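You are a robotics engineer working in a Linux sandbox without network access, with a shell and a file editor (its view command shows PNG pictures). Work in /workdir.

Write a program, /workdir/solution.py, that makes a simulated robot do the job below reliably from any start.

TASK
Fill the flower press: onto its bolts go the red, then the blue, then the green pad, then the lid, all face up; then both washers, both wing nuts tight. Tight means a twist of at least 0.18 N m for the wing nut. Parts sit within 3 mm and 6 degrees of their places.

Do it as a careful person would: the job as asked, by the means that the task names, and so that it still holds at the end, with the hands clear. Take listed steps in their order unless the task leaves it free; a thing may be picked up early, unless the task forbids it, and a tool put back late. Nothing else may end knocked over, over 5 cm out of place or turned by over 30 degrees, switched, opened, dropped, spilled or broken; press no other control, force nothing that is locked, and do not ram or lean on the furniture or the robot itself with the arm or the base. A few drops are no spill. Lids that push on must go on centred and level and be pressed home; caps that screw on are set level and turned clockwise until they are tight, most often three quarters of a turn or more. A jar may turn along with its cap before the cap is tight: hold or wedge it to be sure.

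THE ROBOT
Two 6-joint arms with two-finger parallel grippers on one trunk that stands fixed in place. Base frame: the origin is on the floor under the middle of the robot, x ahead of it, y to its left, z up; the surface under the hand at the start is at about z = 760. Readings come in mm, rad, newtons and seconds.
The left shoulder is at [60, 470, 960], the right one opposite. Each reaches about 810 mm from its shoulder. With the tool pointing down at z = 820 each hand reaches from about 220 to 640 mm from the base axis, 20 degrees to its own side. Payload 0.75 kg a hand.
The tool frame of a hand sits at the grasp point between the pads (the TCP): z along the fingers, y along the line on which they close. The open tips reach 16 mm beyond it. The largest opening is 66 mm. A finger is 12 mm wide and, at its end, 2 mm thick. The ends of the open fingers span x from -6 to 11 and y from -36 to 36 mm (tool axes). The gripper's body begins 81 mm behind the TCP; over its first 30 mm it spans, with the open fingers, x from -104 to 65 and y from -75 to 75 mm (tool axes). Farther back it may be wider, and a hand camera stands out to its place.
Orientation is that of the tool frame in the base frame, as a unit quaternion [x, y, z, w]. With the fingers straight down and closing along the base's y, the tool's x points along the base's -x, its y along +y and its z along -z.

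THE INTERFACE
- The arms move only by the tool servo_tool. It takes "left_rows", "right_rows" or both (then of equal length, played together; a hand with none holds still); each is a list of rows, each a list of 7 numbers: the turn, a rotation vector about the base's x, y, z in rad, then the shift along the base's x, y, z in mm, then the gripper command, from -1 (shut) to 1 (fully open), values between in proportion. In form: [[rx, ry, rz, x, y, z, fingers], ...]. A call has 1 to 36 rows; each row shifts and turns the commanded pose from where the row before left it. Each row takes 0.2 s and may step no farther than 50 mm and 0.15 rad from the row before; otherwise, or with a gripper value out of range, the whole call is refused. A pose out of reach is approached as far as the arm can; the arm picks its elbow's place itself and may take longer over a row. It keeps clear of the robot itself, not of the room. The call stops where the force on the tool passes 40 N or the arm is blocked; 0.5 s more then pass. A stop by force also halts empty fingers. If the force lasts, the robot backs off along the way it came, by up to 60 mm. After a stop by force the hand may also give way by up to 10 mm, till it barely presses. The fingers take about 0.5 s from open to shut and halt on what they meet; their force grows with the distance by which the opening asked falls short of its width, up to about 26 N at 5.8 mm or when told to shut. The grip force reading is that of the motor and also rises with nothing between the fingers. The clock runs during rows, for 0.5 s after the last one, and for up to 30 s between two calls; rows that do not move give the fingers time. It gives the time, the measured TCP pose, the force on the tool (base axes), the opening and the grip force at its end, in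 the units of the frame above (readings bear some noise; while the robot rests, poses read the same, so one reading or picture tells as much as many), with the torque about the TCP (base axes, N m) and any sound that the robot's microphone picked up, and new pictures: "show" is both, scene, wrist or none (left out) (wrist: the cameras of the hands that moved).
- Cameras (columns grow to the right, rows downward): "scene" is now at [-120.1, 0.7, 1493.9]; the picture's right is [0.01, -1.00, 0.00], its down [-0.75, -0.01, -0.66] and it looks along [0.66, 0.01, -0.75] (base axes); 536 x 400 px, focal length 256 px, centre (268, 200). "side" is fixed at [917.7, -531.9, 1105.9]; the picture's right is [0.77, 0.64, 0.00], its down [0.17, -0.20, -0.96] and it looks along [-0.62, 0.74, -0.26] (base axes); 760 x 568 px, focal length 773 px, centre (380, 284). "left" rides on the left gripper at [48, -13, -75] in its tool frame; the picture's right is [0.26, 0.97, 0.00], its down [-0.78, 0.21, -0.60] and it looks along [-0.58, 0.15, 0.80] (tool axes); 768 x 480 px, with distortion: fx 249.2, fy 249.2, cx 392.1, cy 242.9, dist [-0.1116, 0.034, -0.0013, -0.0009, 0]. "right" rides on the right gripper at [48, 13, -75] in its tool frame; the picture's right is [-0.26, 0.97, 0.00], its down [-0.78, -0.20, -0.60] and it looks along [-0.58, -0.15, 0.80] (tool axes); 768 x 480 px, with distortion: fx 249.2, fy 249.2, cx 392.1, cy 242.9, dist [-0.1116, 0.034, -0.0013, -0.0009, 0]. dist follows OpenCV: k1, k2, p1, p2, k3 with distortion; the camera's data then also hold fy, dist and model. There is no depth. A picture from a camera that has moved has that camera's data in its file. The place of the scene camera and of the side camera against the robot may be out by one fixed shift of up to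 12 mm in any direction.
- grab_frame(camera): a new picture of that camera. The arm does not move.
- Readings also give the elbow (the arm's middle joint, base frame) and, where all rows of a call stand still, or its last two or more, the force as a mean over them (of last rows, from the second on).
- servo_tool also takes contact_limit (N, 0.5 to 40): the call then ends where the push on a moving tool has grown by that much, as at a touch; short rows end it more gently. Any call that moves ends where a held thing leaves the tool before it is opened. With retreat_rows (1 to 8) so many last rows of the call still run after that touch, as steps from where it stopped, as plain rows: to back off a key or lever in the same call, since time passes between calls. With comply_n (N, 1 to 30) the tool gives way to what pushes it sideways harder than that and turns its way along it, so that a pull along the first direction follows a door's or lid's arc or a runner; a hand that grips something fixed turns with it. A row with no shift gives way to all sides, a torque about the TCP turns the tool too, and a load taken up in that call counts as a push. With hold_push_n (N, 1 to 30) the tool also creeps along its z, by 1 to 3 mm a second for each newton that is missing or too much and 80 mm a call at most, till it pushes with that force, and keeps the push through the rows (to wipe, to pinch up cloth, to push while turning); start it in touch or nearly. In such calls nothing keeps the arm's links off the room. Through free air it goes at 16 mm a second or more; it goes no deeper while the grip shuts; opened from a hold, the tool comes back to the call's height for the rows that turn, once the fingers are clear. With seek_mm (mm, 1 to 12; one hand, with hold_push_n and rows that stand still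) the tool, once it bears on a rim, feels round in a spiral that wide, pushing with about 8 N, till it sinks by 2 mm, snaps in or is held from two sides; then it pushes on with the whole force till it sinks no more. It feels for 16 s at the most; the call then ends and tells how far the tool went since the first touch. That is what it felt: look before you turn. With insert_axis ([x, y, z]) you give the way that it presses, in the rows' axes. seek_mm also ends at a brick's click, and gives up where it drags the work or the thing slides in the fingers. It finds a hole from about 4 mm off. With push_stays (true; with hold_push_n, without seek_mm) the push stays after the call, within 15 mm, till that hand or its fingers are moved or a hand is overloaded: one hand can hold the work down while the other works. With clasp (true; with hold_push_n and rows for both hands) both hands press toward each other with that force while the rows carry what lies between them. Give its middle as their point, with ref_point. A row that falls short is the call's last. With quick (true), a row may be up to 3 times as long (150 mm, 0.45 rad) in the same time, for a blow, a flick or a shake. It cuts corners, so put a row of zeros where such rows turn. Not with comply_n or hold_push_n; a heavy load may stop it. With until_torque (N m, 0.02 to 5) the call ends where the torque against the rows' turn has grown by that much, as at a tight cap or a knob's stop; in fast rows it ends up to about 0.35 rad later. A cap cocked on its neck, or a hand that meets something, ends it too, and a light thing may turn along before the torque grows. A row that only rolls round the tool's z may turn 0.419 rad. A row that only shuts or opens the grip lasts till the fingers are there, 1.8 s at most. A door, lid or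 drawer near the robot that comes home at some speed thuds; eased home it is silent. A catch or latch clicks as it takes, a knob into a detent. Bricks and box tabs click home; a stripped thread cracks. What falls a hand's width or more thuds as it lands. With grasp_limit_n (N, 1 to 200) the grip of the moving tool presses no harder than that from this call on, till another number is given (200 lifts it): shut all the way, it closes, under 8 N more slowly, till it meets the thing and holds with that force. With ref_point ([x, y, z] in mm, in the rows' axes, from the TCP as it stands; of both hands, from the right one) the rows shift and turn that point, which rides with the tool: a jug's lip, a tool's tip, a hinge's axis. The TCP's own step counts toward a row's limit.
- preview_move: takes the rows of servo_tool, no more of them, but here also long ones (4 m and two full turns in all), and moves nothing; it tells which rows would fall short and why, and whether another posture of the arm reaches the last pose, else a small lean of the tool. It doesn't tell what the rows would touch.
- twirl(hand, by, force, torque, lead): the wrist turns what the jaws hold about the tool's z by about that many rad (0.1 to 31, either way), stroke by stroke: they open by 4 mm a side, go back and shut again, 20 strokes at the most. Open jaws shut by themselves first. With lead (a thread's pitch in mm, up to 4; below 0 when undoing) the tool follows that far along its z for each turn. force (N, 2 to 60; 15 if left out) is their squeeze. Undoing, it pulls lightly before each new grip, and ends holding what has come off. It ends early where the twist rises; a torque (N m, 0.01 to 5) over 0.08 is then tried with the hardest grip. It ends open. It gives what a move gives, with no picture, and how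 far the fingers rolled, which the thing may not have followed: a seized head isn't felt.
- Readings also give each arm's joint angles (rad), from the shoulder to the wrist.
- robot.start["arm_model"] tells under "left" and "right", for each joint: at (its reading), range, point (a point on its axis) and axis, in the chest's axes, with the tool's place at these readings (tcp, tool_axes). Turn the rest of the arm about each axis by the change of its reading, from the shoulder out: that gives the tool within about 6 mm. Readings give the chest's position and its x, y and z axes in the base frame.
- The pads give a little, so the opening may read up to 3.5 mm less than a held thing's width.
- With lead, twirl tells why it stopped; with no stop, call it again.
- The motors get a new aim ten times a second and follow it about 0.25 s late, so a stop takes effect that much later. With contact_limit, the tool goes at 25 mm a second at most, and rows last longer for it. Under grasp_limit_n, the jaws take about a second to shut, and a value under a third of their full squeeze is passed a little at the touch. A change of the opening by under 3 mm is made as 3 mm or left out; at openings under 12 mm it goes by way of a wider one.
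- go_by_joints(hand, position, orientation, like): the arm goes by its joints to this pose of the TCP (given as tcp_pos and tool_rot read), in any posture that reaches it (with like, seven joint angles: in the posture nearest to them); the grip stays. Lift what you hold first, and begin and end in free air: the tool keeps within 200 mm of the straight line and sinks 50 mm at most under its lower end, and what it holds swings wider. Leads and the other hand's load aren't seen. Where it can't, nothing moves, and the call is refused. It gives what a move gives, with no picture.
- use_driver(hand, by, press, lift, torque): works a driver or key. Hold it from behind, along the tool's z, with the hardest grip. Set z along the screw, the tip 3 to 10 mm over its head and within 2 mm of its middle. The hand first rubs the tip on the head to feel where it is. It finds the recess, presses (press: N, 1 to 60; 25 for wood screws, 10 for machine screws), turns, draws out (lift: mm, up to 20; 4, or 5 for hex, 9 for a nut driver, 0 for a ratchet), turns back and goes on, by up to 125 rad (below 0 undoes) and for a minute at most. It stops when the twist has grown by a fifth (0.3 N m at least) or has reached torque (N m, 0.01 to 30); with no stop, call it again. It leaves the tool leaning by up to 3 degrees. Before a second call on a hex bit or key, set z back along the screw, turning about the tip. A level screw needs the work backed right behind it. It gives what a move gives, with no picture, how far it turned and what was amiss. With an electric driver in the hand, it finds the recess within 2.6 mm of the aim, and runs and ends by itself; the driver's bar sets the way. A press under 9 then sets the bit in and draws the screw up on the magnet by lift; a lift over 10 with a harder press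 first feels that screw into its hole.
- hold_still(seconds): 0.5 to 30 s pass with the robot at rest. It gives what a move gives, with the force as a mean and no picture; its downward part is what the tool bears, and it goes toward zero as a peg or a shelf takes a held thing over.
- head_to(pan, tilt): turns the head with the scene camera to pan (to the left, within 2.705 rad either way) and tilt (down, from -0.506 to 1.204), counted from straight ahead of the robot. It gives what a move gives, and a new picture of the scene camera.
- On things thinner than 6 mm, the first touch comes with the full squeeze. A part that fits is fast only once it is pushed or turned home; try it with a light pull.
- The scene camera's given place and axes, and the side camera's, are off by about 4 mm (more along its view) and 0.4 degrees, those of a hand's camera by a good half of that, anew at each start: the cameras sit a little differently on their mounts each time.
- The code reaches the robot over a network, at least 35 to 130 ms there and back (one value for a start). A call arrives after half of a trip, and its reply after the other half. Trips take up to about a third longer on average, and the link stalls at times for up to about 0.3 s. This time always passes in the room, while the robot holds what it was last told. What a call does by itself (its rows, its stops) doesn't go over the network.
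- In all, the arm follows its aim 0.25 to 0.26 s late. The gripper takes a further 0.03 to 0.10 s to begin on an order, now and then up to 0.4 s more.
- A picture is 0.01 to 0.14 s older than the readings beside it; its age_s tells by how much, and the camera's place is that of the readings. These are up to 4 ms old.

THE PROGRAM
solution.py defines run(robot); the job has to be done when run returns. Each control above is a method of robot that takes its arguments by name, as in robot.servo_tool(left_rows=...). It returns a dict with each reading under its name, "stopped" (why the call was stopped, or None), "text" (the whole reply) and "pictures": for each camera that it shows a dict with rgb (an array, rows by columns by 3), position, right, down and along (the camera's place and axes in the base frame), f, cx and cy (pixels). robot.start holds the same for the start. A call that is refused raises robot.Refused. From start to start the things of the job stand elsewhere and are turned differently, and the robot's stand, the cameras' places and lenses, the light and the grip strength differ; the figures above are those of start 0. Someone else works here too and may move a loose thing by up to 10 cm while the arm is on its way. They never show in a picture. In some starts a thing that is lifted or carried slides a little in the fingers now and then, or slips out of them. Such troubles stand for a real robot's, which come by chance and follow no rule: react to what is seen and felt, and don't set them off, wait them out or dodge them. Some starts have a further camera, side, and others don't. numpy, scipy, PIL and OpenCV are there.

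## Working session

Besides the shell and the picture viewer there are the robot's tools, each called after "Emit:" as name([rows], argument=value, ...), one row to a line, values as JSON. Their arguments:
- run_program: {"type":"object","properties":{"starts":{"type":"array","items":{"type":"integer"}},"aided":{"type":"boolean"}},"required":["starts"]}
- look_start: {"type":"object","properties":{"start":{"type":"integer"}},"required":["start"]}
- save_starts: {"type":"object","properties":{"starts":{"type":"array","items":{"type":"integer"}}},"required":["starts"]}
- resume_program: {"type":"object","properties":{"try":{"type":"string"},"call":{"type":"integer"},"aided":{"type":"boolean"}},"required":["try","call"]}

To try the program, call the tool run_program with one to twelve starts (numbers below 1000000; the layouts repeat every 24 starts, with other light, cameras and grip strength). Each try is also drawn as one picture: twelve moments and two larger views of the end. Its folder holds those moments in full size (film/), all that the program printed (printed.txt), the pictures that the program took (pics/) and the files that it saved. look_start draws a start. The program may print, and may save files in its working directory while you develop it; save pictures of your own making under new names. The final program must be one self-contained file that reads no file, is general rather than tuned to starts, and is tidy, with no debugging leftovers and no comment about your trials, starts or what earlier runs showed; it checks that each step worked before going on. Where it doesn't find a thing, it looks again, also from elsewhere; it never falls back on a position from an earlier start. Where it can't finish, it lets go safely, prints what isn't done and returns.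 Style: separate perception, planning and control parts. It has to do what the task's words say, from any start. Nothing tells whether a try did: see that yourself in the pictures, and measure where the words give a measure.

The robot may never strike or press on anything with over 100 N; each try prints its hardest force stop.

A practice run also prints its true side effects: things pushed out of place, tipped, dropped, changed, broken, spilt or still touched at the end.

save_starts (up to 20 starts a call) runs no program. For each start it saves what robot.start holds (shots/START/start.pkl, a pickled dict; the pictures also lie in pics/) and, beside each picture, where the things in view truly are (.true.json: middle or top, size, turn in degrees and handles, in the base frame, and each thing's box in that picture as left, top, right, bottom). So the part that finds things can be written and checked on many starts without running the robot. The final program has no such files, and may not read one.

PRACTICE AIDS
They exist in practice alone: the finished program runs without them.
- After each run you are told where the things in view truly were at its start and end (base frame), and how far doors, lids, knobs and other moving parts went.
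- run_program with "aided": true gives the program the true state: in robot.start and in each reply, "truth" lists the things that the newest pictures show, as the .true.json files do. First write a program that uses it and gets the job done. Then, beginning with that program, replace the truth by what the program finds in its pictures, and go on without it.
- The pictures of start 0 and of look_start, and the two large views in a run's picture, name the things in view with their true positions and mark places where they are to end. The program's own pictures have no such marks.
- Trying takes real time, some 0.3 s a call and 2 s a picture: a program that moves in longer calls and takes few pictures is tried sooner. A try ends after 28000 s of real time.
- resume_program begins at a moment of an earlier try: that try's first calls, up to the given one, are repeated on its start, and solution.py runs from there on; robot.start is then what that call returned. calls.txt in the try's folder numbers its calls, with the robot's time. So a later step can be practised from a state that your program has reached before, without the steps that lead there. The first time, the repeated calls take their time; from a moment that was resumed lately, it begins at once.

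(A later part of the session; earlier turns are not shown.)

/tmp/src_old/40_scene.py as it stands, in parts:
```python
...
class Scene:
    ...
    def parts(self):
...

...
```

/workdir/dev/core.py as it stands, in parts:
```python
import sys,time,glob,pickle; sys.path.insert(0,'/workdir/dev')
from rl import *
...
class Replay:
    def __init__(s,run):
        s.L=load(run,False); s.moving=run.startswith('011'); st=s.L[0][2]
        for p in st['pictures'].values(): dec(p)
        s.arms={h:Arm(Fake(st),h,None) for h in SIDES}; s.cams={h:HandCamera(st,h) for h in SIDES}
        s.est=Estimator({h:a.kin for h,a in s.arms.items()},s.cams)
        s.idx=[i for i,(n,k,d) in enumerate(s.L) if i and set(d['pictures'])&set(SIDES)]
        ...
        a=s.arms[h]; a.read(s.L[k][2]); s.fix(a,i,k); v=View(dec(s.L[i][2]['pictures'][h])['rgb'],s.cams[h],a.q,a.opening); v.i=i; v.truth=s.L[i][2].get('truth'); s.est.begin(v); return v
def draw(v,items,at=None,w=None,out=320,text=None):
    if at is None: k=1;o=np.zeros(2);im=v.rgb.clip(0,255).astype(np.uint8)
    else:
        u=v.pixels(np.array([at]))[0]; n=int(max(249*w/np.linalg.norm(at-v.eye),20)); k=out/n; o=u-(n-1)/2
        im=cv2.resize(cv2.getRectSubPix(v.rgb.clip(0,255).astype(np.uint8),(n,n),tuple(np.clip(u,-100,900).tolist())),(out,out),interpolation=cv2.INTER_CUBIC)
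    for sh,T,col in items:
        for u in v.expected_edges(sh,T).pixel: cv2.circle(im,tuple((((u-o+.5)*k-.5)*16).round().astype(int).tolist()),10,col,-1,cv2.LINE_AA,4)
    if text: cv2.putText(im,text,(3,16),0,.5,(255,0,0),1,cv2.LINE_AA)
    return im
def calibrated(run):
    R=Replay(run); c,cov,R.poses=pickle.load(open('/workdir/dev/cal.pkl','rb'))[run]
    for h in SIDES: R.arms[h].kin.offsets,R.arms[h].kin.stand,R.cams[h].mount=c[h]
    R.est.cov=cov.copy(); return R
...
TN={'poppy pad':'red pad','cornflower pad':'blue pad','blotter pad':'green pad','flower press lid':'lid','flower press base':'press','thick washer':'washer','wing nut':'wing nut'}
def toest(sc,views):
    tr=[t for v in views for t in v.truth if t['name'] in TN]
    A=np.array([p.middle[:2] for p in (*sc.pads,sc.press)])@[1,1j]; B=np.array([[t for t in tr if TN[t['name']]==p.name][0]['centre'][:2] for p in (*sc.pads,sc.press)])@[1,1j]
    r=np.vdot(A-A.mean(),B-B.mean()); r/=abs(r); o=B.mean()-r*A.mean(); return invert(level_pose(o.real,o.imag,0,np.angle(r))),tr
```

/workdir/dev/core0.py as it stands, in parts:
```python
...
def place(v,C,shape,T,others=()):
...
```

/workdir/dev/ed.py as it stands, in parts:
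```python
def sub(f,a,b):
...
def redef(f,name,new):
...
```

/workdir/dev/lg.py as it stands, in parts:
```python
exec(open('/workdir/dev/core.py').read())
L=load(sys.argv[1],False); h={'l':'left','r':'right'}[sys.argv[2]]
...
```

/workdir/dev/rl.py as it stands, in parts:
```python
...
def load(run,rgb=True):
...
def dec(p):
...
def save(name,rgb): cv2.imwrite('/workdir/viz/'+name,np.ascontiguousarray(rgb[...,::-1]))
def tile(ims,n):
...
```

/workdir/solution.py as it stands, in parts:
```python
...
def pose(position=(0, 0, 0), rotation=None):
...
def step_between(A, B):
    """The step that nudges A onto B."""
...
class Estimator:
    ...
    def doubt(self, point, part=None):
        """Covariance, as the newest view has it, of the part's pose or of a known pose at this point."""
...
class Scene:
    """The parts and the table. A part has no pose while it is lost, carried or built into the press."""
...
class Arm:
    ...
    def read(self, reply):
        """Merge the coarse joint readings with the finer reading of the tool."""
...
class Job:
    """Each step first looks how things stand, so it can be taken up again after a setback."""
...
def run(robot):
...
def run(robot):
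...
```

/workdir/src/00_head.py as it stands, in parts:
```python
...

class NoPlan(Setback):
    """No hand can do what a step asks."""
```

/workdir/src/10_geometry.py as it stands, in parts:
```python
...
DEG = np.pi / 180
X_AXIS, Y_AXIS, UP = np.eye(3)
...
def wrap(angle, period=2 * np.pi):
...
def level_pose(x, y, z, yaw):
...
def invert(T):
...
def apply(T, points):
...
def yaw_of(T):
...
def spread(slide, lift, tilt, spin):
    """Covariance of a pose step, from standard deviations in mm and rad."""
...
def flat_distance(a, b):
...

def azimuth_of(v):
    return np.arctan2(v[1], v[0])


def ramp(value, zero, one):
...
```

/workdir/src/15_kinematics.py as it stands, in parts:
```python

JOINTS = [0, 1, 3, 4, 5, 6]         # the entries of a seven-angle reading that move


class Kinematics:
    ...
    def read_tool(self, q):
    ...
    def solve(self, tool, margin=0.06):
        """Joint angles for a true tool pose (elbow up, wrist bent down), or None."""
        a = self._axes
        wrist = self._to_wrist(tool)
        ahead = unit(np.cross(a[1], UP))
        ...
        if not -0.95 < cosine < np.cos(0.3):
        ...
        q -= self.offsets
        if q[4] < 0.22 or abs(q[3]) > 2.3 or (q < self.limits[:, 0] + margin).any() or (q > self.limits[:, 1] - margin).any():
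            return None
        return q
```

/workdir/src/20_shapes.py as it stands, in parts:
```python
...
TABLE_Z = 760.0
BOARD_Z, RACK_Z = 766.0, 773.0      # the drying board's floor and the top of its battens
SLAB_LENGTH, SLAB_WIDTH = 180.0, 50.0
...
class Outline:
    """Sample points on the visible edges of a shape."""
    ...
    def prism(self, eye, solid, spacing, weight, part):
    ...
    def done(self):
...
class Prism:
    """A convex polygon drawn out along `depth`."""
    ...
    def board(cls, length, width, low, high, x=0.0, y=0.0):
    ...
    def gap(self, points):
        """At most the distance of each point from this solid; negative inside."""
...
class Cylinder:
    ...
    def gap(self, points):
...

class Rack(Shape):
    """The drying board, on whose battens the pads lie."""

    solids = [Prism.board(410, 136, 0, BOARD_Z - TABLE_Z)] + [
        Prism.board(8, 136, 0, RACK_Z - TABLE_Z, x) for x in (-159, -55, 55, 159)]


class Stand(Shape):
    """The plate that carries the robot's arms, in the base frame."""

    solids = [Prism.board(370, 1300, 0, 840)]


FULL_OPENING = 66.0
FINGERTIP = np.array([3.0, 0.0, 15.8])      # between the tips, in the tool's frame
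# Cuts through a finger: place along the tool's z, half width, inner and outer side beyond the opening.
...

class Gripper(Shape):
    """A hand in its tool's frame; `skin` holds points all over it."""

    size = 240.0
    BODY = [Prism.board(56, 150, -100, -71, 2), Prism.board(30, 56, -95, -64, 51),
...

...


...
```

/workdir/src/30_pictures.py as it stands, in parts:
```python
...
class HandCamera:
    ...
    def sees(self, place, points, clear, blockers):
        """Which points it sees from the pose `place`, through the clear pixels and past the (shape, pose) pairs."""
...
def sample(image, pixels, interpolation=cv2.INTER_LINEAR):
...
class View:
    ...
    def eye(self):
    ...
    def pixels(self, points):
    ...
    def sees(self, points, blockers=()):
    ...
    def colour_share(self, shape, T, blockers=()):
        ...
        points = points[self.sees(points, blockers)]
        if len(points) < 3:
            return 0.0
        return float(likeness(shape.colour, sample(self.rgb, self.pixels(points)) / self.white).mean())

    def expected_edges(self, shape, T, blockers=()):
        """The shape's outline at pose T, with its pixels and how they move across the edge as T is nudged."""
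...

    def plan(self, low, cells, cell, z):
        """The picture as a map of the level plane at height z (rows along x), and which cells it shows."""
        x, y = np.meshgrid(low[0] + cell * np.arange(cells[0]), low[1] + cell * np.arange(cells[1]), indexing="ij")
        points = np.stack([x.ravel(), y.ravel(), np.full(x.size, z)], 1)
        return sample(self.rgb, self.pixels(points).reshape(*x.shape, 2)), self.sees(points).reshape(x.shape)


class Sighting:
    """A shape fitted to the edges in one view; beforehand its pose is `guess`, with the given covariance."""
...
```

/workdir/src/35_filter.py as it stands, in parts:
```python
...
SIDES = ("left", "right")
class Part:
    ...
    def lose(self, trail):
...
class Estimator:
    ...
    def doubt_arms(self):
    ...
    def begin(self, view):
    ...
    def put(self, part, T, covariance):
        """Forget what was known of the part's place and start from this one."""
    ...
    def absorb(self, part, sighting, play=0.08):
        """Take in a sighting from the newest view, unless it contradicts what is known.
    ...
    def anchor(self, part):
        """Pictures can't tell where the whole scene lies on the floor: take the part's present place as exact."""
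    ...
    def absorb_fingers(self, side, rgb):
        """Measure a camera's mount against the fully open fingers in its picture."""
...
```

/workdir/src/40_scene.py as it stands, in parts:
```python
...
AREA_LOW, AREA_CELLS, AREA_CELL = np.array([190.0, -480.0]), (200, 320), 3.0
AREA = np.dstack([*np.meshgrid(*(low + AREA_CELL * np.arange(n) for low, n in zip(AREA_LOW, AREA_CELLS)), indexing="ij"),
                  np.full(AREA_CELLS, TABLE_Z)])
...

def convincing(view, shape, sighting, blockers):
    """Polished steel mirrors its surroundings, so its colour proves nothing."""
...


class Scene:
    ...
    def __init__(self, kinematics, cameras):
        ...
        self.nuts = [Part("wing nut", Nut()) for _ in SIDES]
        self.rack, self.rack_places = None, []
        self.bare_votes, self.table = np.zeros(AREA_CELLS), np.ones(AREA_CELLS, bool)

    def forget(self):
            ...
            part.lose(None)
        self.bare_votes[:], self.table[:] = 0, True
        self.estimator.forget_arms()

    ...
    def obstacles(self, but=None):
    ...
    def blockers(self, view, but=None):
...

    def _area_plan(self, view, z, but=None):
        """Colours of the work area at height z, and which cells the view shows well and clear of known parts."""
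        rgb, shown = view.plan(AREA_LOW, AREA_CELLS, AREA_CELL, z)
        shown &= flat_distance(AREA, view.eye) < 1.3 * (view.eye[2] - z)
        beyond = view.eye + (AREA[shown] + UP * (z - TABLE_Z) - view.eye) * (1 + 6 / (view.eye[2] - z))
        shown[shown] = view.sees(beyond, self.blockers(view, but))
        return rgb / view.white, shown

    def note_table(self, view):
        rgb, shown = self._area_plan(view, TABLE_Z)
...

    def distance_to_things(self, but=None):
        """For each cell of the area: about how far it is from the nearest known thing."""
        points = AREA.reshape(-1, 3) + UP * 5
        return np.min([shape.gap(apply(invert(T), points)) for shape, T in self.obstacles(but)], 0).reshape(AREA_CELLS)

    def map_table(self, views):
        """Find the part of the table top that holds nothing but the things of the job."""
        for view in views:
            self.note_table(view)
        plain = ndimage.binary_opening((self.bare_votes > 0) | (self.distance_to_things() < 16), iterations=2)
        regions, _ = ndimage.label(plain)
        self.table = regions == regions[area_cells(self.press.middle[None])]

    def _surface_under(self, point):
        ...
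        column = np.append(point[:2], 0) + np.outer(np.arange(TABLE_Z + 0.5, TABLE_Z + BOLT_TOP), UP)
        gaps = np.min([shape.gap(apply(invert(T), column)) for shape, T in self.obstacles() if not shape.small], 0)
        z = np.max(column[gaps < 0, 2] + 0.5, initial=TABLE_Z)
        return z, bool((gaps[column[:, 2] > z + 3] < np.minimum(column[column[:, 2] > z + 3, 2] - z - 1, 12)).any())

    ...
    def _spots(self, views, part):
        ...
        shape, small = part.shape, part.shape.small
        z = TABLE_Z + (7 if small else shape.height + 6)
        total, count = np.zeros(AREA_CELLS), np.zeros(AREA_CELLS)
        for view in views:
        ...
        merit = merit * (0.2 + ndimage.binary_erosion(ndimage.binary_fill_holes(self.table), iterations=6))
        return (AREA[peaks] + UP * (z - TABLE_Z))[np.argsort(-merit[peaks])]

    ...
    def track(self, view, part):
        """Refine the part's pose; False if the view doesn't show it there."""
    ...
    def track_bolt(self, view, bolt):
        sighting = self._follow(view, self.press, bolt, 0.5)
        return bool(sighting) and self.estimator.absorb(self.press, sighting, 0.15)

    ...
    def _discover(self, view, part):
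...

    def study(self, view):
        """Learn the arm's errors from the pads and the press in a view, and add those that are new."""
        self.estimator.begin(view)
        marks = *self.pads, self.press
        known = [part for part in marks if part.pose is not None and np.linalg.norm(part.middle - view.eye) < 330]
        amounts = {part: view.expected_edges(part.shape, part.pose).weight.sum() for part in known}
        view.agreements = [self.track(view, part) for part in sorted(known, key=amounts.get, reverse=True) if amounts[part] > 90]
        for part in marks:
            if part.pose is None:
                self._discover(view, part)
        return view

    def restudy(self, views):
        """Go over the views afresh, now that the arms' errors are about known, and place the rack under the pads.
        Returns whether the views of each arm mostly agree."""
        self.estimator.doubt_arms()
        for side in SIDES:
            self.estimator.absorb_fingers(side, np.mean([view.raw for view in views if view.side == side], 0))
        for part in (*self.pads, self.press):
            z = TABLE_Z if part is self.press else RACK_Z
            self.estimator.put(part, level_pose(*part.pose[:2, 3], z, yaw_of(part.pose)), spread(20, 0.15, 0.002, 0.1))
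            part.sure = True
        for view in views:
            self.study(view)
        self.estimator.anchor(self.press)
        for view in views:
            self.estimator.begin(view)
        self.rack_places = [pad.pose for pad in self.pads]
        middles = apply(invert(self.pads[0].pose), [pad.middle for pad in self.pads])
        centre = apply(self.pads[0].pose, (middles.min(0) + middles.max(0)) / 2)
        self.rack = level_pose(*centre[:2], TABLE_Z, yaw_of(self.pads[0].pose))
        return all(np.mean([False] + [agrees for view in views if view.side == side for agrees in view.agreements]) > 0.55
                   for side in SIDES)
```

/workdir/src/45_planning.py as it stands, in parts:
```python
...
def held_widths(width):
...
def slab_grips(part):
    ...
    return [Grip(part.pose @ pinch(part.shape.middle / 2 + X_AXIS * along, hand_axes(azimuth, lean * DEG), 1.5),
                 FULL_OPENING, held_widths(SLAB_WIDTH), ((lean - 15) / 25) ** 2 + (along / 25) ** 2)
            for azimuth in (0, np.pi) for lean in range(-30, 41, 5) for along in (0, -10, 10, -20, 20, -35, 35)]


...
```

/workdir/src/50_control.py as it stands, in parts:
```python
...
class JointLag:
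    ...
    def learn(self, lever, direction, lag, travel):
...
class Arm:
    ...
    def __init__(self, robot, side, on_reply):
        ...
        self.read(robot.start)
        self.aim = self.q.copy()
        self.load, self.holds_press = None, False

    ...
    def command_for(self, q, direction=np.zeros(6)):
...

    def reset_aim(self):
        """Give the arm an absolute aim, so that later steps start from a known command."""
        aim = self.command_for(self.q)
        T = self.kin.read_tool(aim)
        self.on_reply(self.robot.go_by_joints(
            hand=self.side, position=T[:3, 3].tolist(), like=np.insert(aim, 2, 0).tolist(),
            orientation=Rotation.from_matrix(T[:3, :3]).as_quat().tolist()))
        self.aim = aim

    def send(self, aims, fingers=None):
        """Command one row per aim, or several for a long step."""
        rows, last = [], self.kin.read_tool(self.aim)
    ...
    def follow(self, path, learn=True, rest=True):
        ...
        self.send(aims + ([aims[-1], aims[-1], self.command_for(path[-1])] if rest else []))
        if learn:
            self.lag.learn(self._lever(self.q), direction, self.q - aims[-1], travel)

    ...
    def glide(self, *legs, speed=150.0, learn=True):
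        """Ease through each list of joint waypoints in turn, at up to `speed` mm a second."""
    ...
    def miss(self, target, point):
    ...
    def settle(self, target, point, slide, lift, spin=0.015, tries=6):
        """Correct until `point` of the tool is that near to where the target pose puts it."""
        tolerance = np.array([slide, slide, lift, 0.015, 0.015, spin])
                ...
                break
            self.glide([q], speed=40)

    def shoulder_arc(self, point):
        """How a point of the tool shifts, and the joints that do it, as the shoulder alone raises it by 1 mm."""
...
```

```bash
cd /workdir && cat > dev/play.py <<'E'
"exec this with RUN set: loads the run's own solution; play(upto) replays it"
import sys,time; sys.path.insert(0,'/workdir/dev')
from rl import *
import os; os.chdir('/tmp')
exec(compile(open(f'/workdir/runs/{RUN}/solution.py').read(),f'/workdir/runs/{RUN}/solution.py','exec'))
_s=open('/workdir/dev/core.py').read(); exec(_s[_s.index('def draw'):_s.index('def calibrated')]); exec(_s[_s.index('TN='):_s.index('def toest')])
class Stop(BaseException): pass
class Playback:
    class Refused(Exception): pass
    def __init__(s,upto):
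        s.L=load(RUN+'/',False); s.start=s.L[0][2]; s.n=1; s.upto=upto; s.truth=None
        for p in s.start['pictures'].values(): dec(p)
    def __getattr__(s,name):
        def g(**kw):
            if s.n>min(s.upto,len(s.L)-1): raise Stop
            n,k,d=s.L[s.n]; assert n==name,(s.n,n,name); s.n+=1
            if 'refused' in d: raise s.Refused(d['refused'])
            if d.get('truth'): s.truth=d['truth']
            return {**d,'pictures':{c:dec(dict(p)) for c,p in d['pictures'].items()}}
        return g
_ji=Job.__init__
def _j(s,r):
    global job; job=s; _ji(s,r)
Job.__init__=_j
def play(upto=1e9,quiet=True):
    global PB,_say
    if quiet: _say=lambda *a:None
    PB=Playback(upto)
    try: run(PB)
    except Stop: pass
E
cat > /tmp/p1.py <<'E'
RUN='024_start4'; exec(open('/workdir/dev/play.py').read())
ims=[]; _f=Scene._follow
def f(s,v,p,sh,pl):
    r=_f(s,v,p,sh,pl)
    if PB.n-1 in (86,89,126,129,166,200) and p is s.press:
        print(PB.n-1,type(sh).__name__,r and (round(r.support,2),round(r.amount),step_between(p.pose,r.pose)*[1,1,1,57,57,57]),np.sqrt(np.diag(s.estimator.doubt(p.pose[:3,3],p)))*[1,1,1,57,57,57])
        if sh is p.shape: ims.append(draw(v,[(sh,p.pose,(255,0,0))]+([(sh,r.pose,(0,255,0))] if r else [])+[(*v.in_the_way[1],(0,255,255))],p.middle,260,500,str(PB.n-1)))
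    return r
Scene._follow=f
play(205); save('a.png',tile(ims,3))
import resource; print(resource.getrusage(0).ru_maxrss/1e3)
L=load('024_start0/',False); last=None
for i,(n,k,d) in enumerate(L[:240]):
    for t in d.get('truth') or []:
        if t['name']=='thick washer' and t['centre'][1]<0 and d['pictures']: print(i,t['centre'][1],end='; ')
E
export OMP_NUM_THREADS=1 OPENBLAS_NUM_THREADS=1; python3 /tmp/p1.py;  awk '($1>=80 && $1<=143)' runs/024_start4/printed.txt | grep "held_pose\|pad Slab"
```

```text
86 Press (0.81, 55, array([ 0.29,  0.68, -0.01,  0.16, -0.46, -0.13])) [0.63 0.64 0.33 0.11 0.11 0.24]
86 Bolt (0.77, 14, array([ 0.18,  0.44, -0.03, -0.06,  0.01, -0.11])) [0.11 0.19 0.24 0.09 0.09 0.08]
86 Bolt (0.87, 19, array([-1.65,  0.1 , -0.11,  0.03, -0.08, -0.69])) [0.11 0.18 0.24 0.09 0.08 0.07]
89 Press (0.83, 80, array([-0.46, -0.14, -0.03, -0.23,  0.12,  0.  ])) [0.43 0.44 0.31 0.1  0.1  0.12]
89 Bolt (0.71, 26, array([-0.01,  0.12, -0.04,  0.  , -0.01, -0.  ])) [0.11 0.1  0.16 0.07 0.07 0.06]
89 Bolt (0.86, 21, array([ 0.1 , -0.15,  0.1 , -0.02, -0.  ,  0.03])) [0.11 0.09 0.16 0.07 0.07 0.06]
126 Press None [0.64 0.63 0.32 0.11 0.11 0.25]
126 Bolt (0.83, 16, array([-0.35,  0.3 , -0.02, -0.05, -0.05,  0.08])) [0.64 0.63 0.32 0.11 0.11 0.25]
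126 Bolt (0.84, 17, array([-1.96, -0.2 , -0.05, -0.01, -0.02, -0.97])) [0.37 0.28 0.31 0.1  0.1  0.23]
129 Press (0.79, 77, array([-0.47,  1.17,  0.59,  0.31,  0.49,  0.88])) [0.45 0.47 0.31 0.11 0.11 0.16]
129 Bolt (0.68, 25, array([-0.08,  0.24,  0.  , -0.1 , -0.  ,  0.01])) [0.39 0.41 0.29 0.1  0.1  0.15]
129 Bolt (0.88, 18, array([ 0.8 ,  0.31,  0.01, -0.04,  0.04,  0.36])) [0.31 0.21 0.27 0.1  0.1  0.14]
166 Press None [0.47 0.45 0.31 0.11 0.12 0.16]
166 Bolt (0.81, 14, array([-0.22, -0.02,  0.01,  0.01, -0.01,  0.07])) [0.47 0.45 0.31 0.11 0.12 0.16]
166 Bolt (0.83, 12, array([-2.55, -0.17, -0.07, -0.03, -0.08, -1.11])) [0.31 0.26 0.3  0.11 0.11 0.15]
200 Press None [0.48 0.46 0.31 0.12 0.13 0.17]
200 Bolt (0.55, 8, array([-0.43,  0.55, -0.04,  0.04,  0.04,  0.09])) [0.48 0.46 0.31 0.12 0.13 0.17]
200 Bolt (0.82, 10, array([-1.65, -0.2 ,  0.03, -0.04, -0.08, -0.72])) [0.33 0.3  0.3  0.12 0.13 0.16]
274.516
0 -73.0; 6 -73.0; 9 -73.0; 12 -73.0; 15 -73.0; 18 -73.0; 21 -73.0; 25 -73.0; 28 -73.0; 31 -73.0; 34 -73.0; 37 -73.0; 40 -73.0; 43 -73.0; 46 -73.0; 49 -73.0; 52 -73.0; 55 -73.0; 59 -73.0; 62 -73.0; 65 -73.0; 68 -73.0; 71 -73.0; 75 -73.0; 78 -73.0; 86 -73.0; 89 -73.0; 97 -73.0; 101 -73.0; 104 -73.0; 112 -73.0; 115 -73.0; 123 -73.0; 127 -73.0; 130 -73.0; 138 -73.0; 141 -73.0; 151 -73.0; 155 -73.0; 158 -73.0; 167 -73.0; 170 -73.0; 183 -73.0; 188 -73.0; 191 -73.0; 203 -73.0; 206 -73.0; 218 -73.0; 224 -162.0; 227 -162.0; 230 -162.0; 236 -162.0; 239 -162.0;   86   174 held_pose -> [-0.77  0.02  0.18  0.04  0.08  0.09] False
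  89   178 held_pose -> [-0.04  0.04  0.03  0.01  0.    0.03] False
 111   217 _follow -> red pad Slab 0.88 n163 d[-0.22  0.57 -1.56 -0.15 -1.07 -0.01]
 115   226  _follow -> blue pad Slab 0.92 n167 d[-0.14  0.37 -0.36 -0.25 -0.02  0.04]
 118   229  _follow -> blue pad Slab 0.88 n171 d[-0.28  0.43 -0.38 -0.24  0.01  0.  ]
 126   248 held_pose -> [-0.51  0.03  0.36  0.07  0.13  0.08] False
 129   252 held_pose -> [-0.15  0.01  0.09  0.07  0.07 -0.03] False
```

View /workdir/viz/a.png

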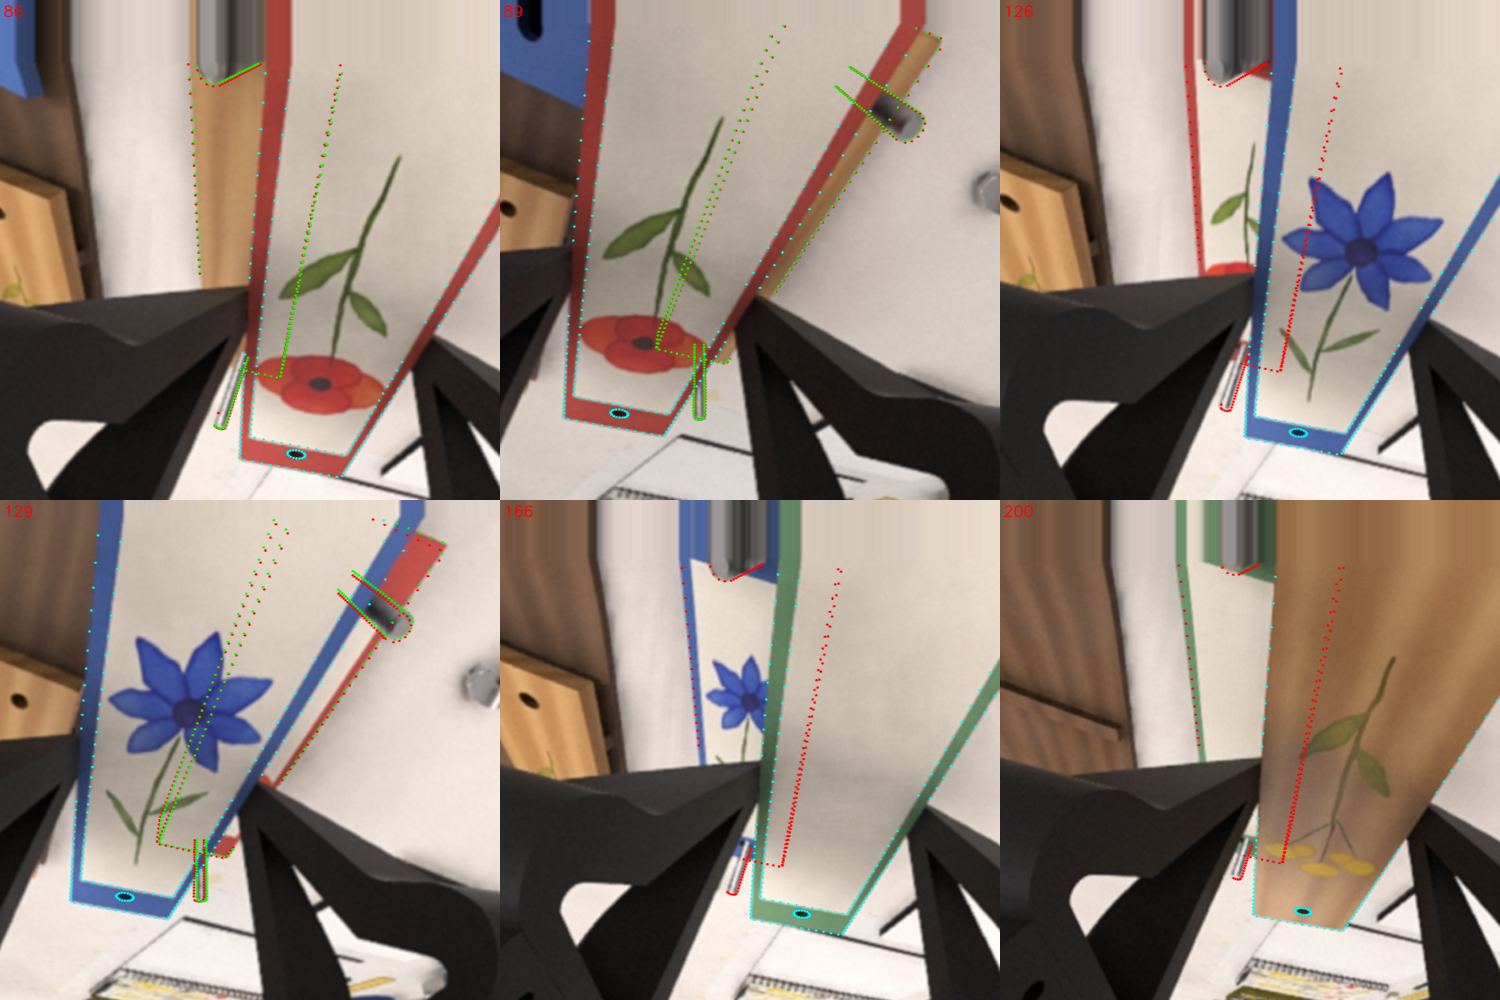

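```bash
cd /workdir && cp -r src /tmp/src_024 && python3 - <<'E'
import sys; sys.path.insert(0,'dev')
from ed import *
sub('00','''

class NoPlan(Setback):
    """No hand can do what a step asks."""
''','')
sub('10','''

def azimuth_of''','''
def azimuth_of''')
# ---- kinematics
sub('15','''that move
''','''that move
LIMIT_CARE = np.array([1, 0.15, 1, 1, 1, 1])        # the shoulder's command stays off its limit, as the arm sags toward it
''')
sub('15','''        if q[4] < 0.22 or abs(q[3]) > 2.3 or (q < self.limits[:, 0] + margin).any() or (q > self.limits[:, 1] - margin).any():
            return None
        return q''','''        within_limits = (np.minimum(q - self.limits[:, 0], self.limits[:, 1] - q) > margin * LIMIT_CARE).all()
        return q if within_limits and q[4] > 0.22 and abs(q[3]) < 2.3 else None''')
# ---- shapes
redef('20','Rack','''
class Rack(Shape):
    """The drying board. Slabs lie on its battens at the `places`; the `bays` between them have room for small parts."""

    size = 410.0
    solids = [Prism.board(size, 136, 0, BOARD_Z - TABLE_Z)] + [
        Prism.board(8, 136, 0, RACK_Z - TABLE_Z, x) for x in (-159, -55, 55, 159)]
    places = np.array([(x, y, RACK_Z - TABLE_Z) for x in (-107, 107) for y in (-39, 39)])
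    bays = np.array([(x, y, BOARD_Z - TABLE_Z) for x in (-107, 0, 107) for y in (-28, 0, 28)])

    def outline(self, eye):
        out = Outline()
        out.prism(eye, self.solids[0], 6.0, 1.0, "side")
        return out.done()
''')
sub('20','''


class Gripper''','''

class Gripper''')
# ---- pictures
sub('30','''        if len(points) < 3:
            return 0.0''','''        if len(points) < 3:
            return 0.5''')
redef('30','View.plan','''
    def plan(self, low, cells, cell, z):
        """The picture as a map (rows along x) of the surface at the height or heights z, and which cells it shows."""
        x, y = np.meshgrid(low[0] + cell * np.arange(cells[0]), low[1] + cell * np.arange(cells[1]), indexing="ij")
        points = np.dstack([x, y, np.broadcast_to(z, x.shape)]).reshape(-1, 3)
        return sample(self.rgb, self.pixels(points).reshape(*x.shape, 2)), self.sees(points).reshape(x.shape)
''')
# ---- scene
sub('40','''def convincing(''','''def gaps_to(points, obstacles):
    """About how far each point is from the nearest of the (shape, pose) pairs."""
    return np.min([shape.gap(apply(invert(T), points)) for shape, T in obstacles], 0)


def convincing(''')
sub('40',"        self.rack, self.rack_places = None, []\n","        self.rack = None\n")
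sub('40',"        self.bare_votes[:], self.table[:] = 0, True\n","        self.rack, self.bare_votes[:], self.table[:] = None, 0, True\n")
redef('40','Scene._area_plan','''
    def _area_plan(self, view, z, but=None):
        """Colours of the work area at the heights z, and which cells the view shows well and clear of known parts."""
        rgb, shown = view.plan(AREA_LOW, AREA_CELLS, AREA_CELL, z)
        shown &= flat_distance(AREA, view.eye) < 1.3 * (view.eye[2] - z)
        rays = (AREA + np.multiply.outer(z - TABLE_Z, UP))[shown] - view.eye
        shown[shown] = view.sees(view.eye + rays * (1 - 6 / rays[:, 2:]), self.blockers(view, but))
        return rgb / view.white, shown
''')
redef('40','Scene.distance_to_things','''
    def distance_to_things(self, but=None):
        return gaps_to(AREA.reshape(-1, 3) + UP * 5, self.obstacles(but)).reshape(AREA_CELLS)

    def _floor_heights(self):
        """For each cell of the area: the height of the table, or of the press or the rack on it."""
        heights, points = np.full(AREA_CELLS, TABLE_Z), AREA.reshape(-1, 3) + UP * 3
        for solid, T in ((Rack.solids[0], self.rack), (self.press.shape.stack, self.press.pose)):
            if T is not None:
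                heights[gaps_to(points, [(solid, T)]).reshape(AREA_CELLS) < 0] = TABLE_Z + solid.depth[2]
        return heights
''')
sub('40',"        gaps = np.min([shape.gap(apply(invert(T), column)) for shape, T in self.obstacles() if not shape.small], 0)\n",
"        gaps = gaps_to(column, [(shape, T) for shape, T in self.obstacles() if not shape.small])\n")
sub('40',"        z = TABLE_Z + (7 if small else shape.height + 6)\n","        z = self._floor_heights() + 7 if small else np.full(AREA_CELLS, TABLE_Z + shape.height + 6)\n")
sub('40',"        return (AREA[peaks] + UP * (z - TABLE_Z))[np.argsort(-merit[peaks])]","        return np.column_stack([AREA[peaks][:, :2], z[peaks]])[np.argsort(-merit[peaks])]")
sub('40','''        return bool(sighting) and self.estimator.absorb(self.press, sighting, 0.15)''',
'''        distance = np.linalg.norm(apply(self.press.pose, bolt.tip) - view.eye)     # from afar, its glints pass for edges
        return bool(sighting) and self.estimator.absorb(self.press, sighting, 0.15 + ramp(distance, 130, 180))''')
redef('40','Scene.study','''
    def study(self, view):
        """Learn the arm's errors from the pads and the press in a view. Until the rack is placed, add new ones."""
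        self.estimator.begin(view)
        marks = *self.pads, self.press
        known = [part for part in marks if part.pose is not None and np.linalg.norm(part.middle - view.eye) < 330]
        amounts = {part: view.expected_edges(part.shape, part.pose).weight.sum() for part in known}
        view.agreements = [self.track(view, part) for part in sorted(known, key=amounts.get, reverse=True) if amounts[part] > 90]
        for part in marks:
            if part.pose is None and self.rack is None:
                self._discover(view, part)
        return view

    def _pads_on(self, rack):
        """The pads that lie in places of a rack at this pose, each with the index of its place."""
        places = apply(rack, Rack.places)
        return {pad: flat_distance(places, pad.middle).argmin() for pad in self.pads if pad.pose is not None
                and flat_distance(places, pad.middle).min() < 8 and abs(wrap(yaw_of(pad.pose) - yaw_of(rack), np.pi)) < 3 * DEG}

    def _place_rack(self, views):
        """Under as many pads as can be; where that leaves a choice, its edges decide."""
        options = [level_pose(*apply(pad.pose, -place)[:2], TABLE_Z, yaw_of(pad.pose))
                   for pad in self.pads if pad.pose is not None for place in Rack.places]
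        most = max(len(self._pads_on(T)) for T in options)
        self.rack = max((T for T in options if len(self._pads_on(T)) == most), key=lambda T: sum(
            sighting.support * sighting.amount
            for sighting in (Sighting(view, Rack(), T, T, spread(2, 0.5, 0.004, 0.01), self.blockers(view)) for view in views)))
''')
redef('40','Scene.restudy','''
    def restudy(self, views):
        """Go over the views afresh, now that the arms' errors are about known, with the press and the pads on the rack
        as marks of known height. Returns whether the views of each arm mostly agree."""
        for view in views:
            self.estimator.begin(view)
        self._place_rack(views[::3])
        self.estimator.doubt_arms()
        for side in SIDES:
            self.estimator.absorb_fingers(side, np.mean([view.raw for view in views if view.side == side], 0))
        marks = *self._pads_on(self.rack), self.press
        for part in self.known():
            if part in marks:
                z = TABLE_Z if part is self.press else RACK_Z
                self.estimator.put(part, level_pose(*part.pose[:2, 3], z, yaw_of(part.pose)), spread(20, 0.15, 0.002, 0.1))
                part.sure = True
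            else:
                part.lose(part.middle)
        for view in views:
            self.study(view)
        self.estimator.anchor(self.press)
        for view in views:
            self.estimator.begin(view)
        self._place_rack(views[::3])
        return all(np.mean([False] + [agrees for view in views if view.side == side for agrees in view.agreements]) > 0.55
                   for side in SIDES)
''')
sub('40','''        """The pads that lie in places of a rack at this pose, each with the index of its place."""
        places = apply(rack, Rack.places)
        return {pad: flat_distance(places, pad.middle).argmin() for pad in self.pads if pad.pose is not None
                and flat_distance(places, pad.middle).min() < 8 and abs(wrap(yaw_of(pad.pose) - yaw_of(rack), np.pi)) < 3 * DEG}
''','''        return [pad for pad in self.pads if pad.pose is not None and flat_distance(apply(rack, Rack.places), pad.middle).min() < 8
                and abs(wrap(yaw_of(pad.pose) - yaw_of(rack), np.pi)) < 3 * DEG]
''')
# ---- grips
sub('45',"                 FULL_OPENING, held_widths(SLAB_WIDTH), ((lean","                 round(SLAB_WIDTH + 11), held_widths(SLAB_WIDTH), ((lean")
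# ---- arm
sub('50',"        self.aim = self.q.copy()\n","        self.aim, self.adrift = self.q.copy(), True\n")
redef('50','Arm.reset_aim','''
    def reset_aim(self):
        """Rows are steps from the robot's own commanded pose. When that is in doubt, give the arm an absolute aim."""
        aim = self.command_for(self.q)
        T = self.kin.read_tool(aim)
        with contextlib.suppress(self.robot.Refused):
            self.on_reply(self.robot.go_by_joints(
                hand=self.side, position=T[:3, 3].tolist(), like=np.insert(aim, 2, 0).tolist(),
                orientation=Rotation.from_matrix(T[:3, :3]).as_quat().tolist()))
            self.aim, self.adrift = aim, False
''')
sub('50',"                self.aim = self.q\n","                self.aim, self.adrift = self.command_for(self.q), True\n")
sub('50','''        if learn:
            self.lag.learn(''','''        self.adrift |= np.abs(self.q - path[-1]).max() > 0.035 and learn
        if learn and not self.adrift:
            self.lag.learn(''')
sub('50','''        """Correct until `point` of the tool is that near to where the target pose puts it."""''','''        """Correct until `point` of the tool is that near to where the target pose puts it. Returns how far off it stays."""''')
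sub('50','''            self.glide([q], speed=40)
''','''            self.glide([q], speed=40)
        return np.linalg.norm(self.miss(target, point)[:3])
''')
E
```

```text
(no output)
```

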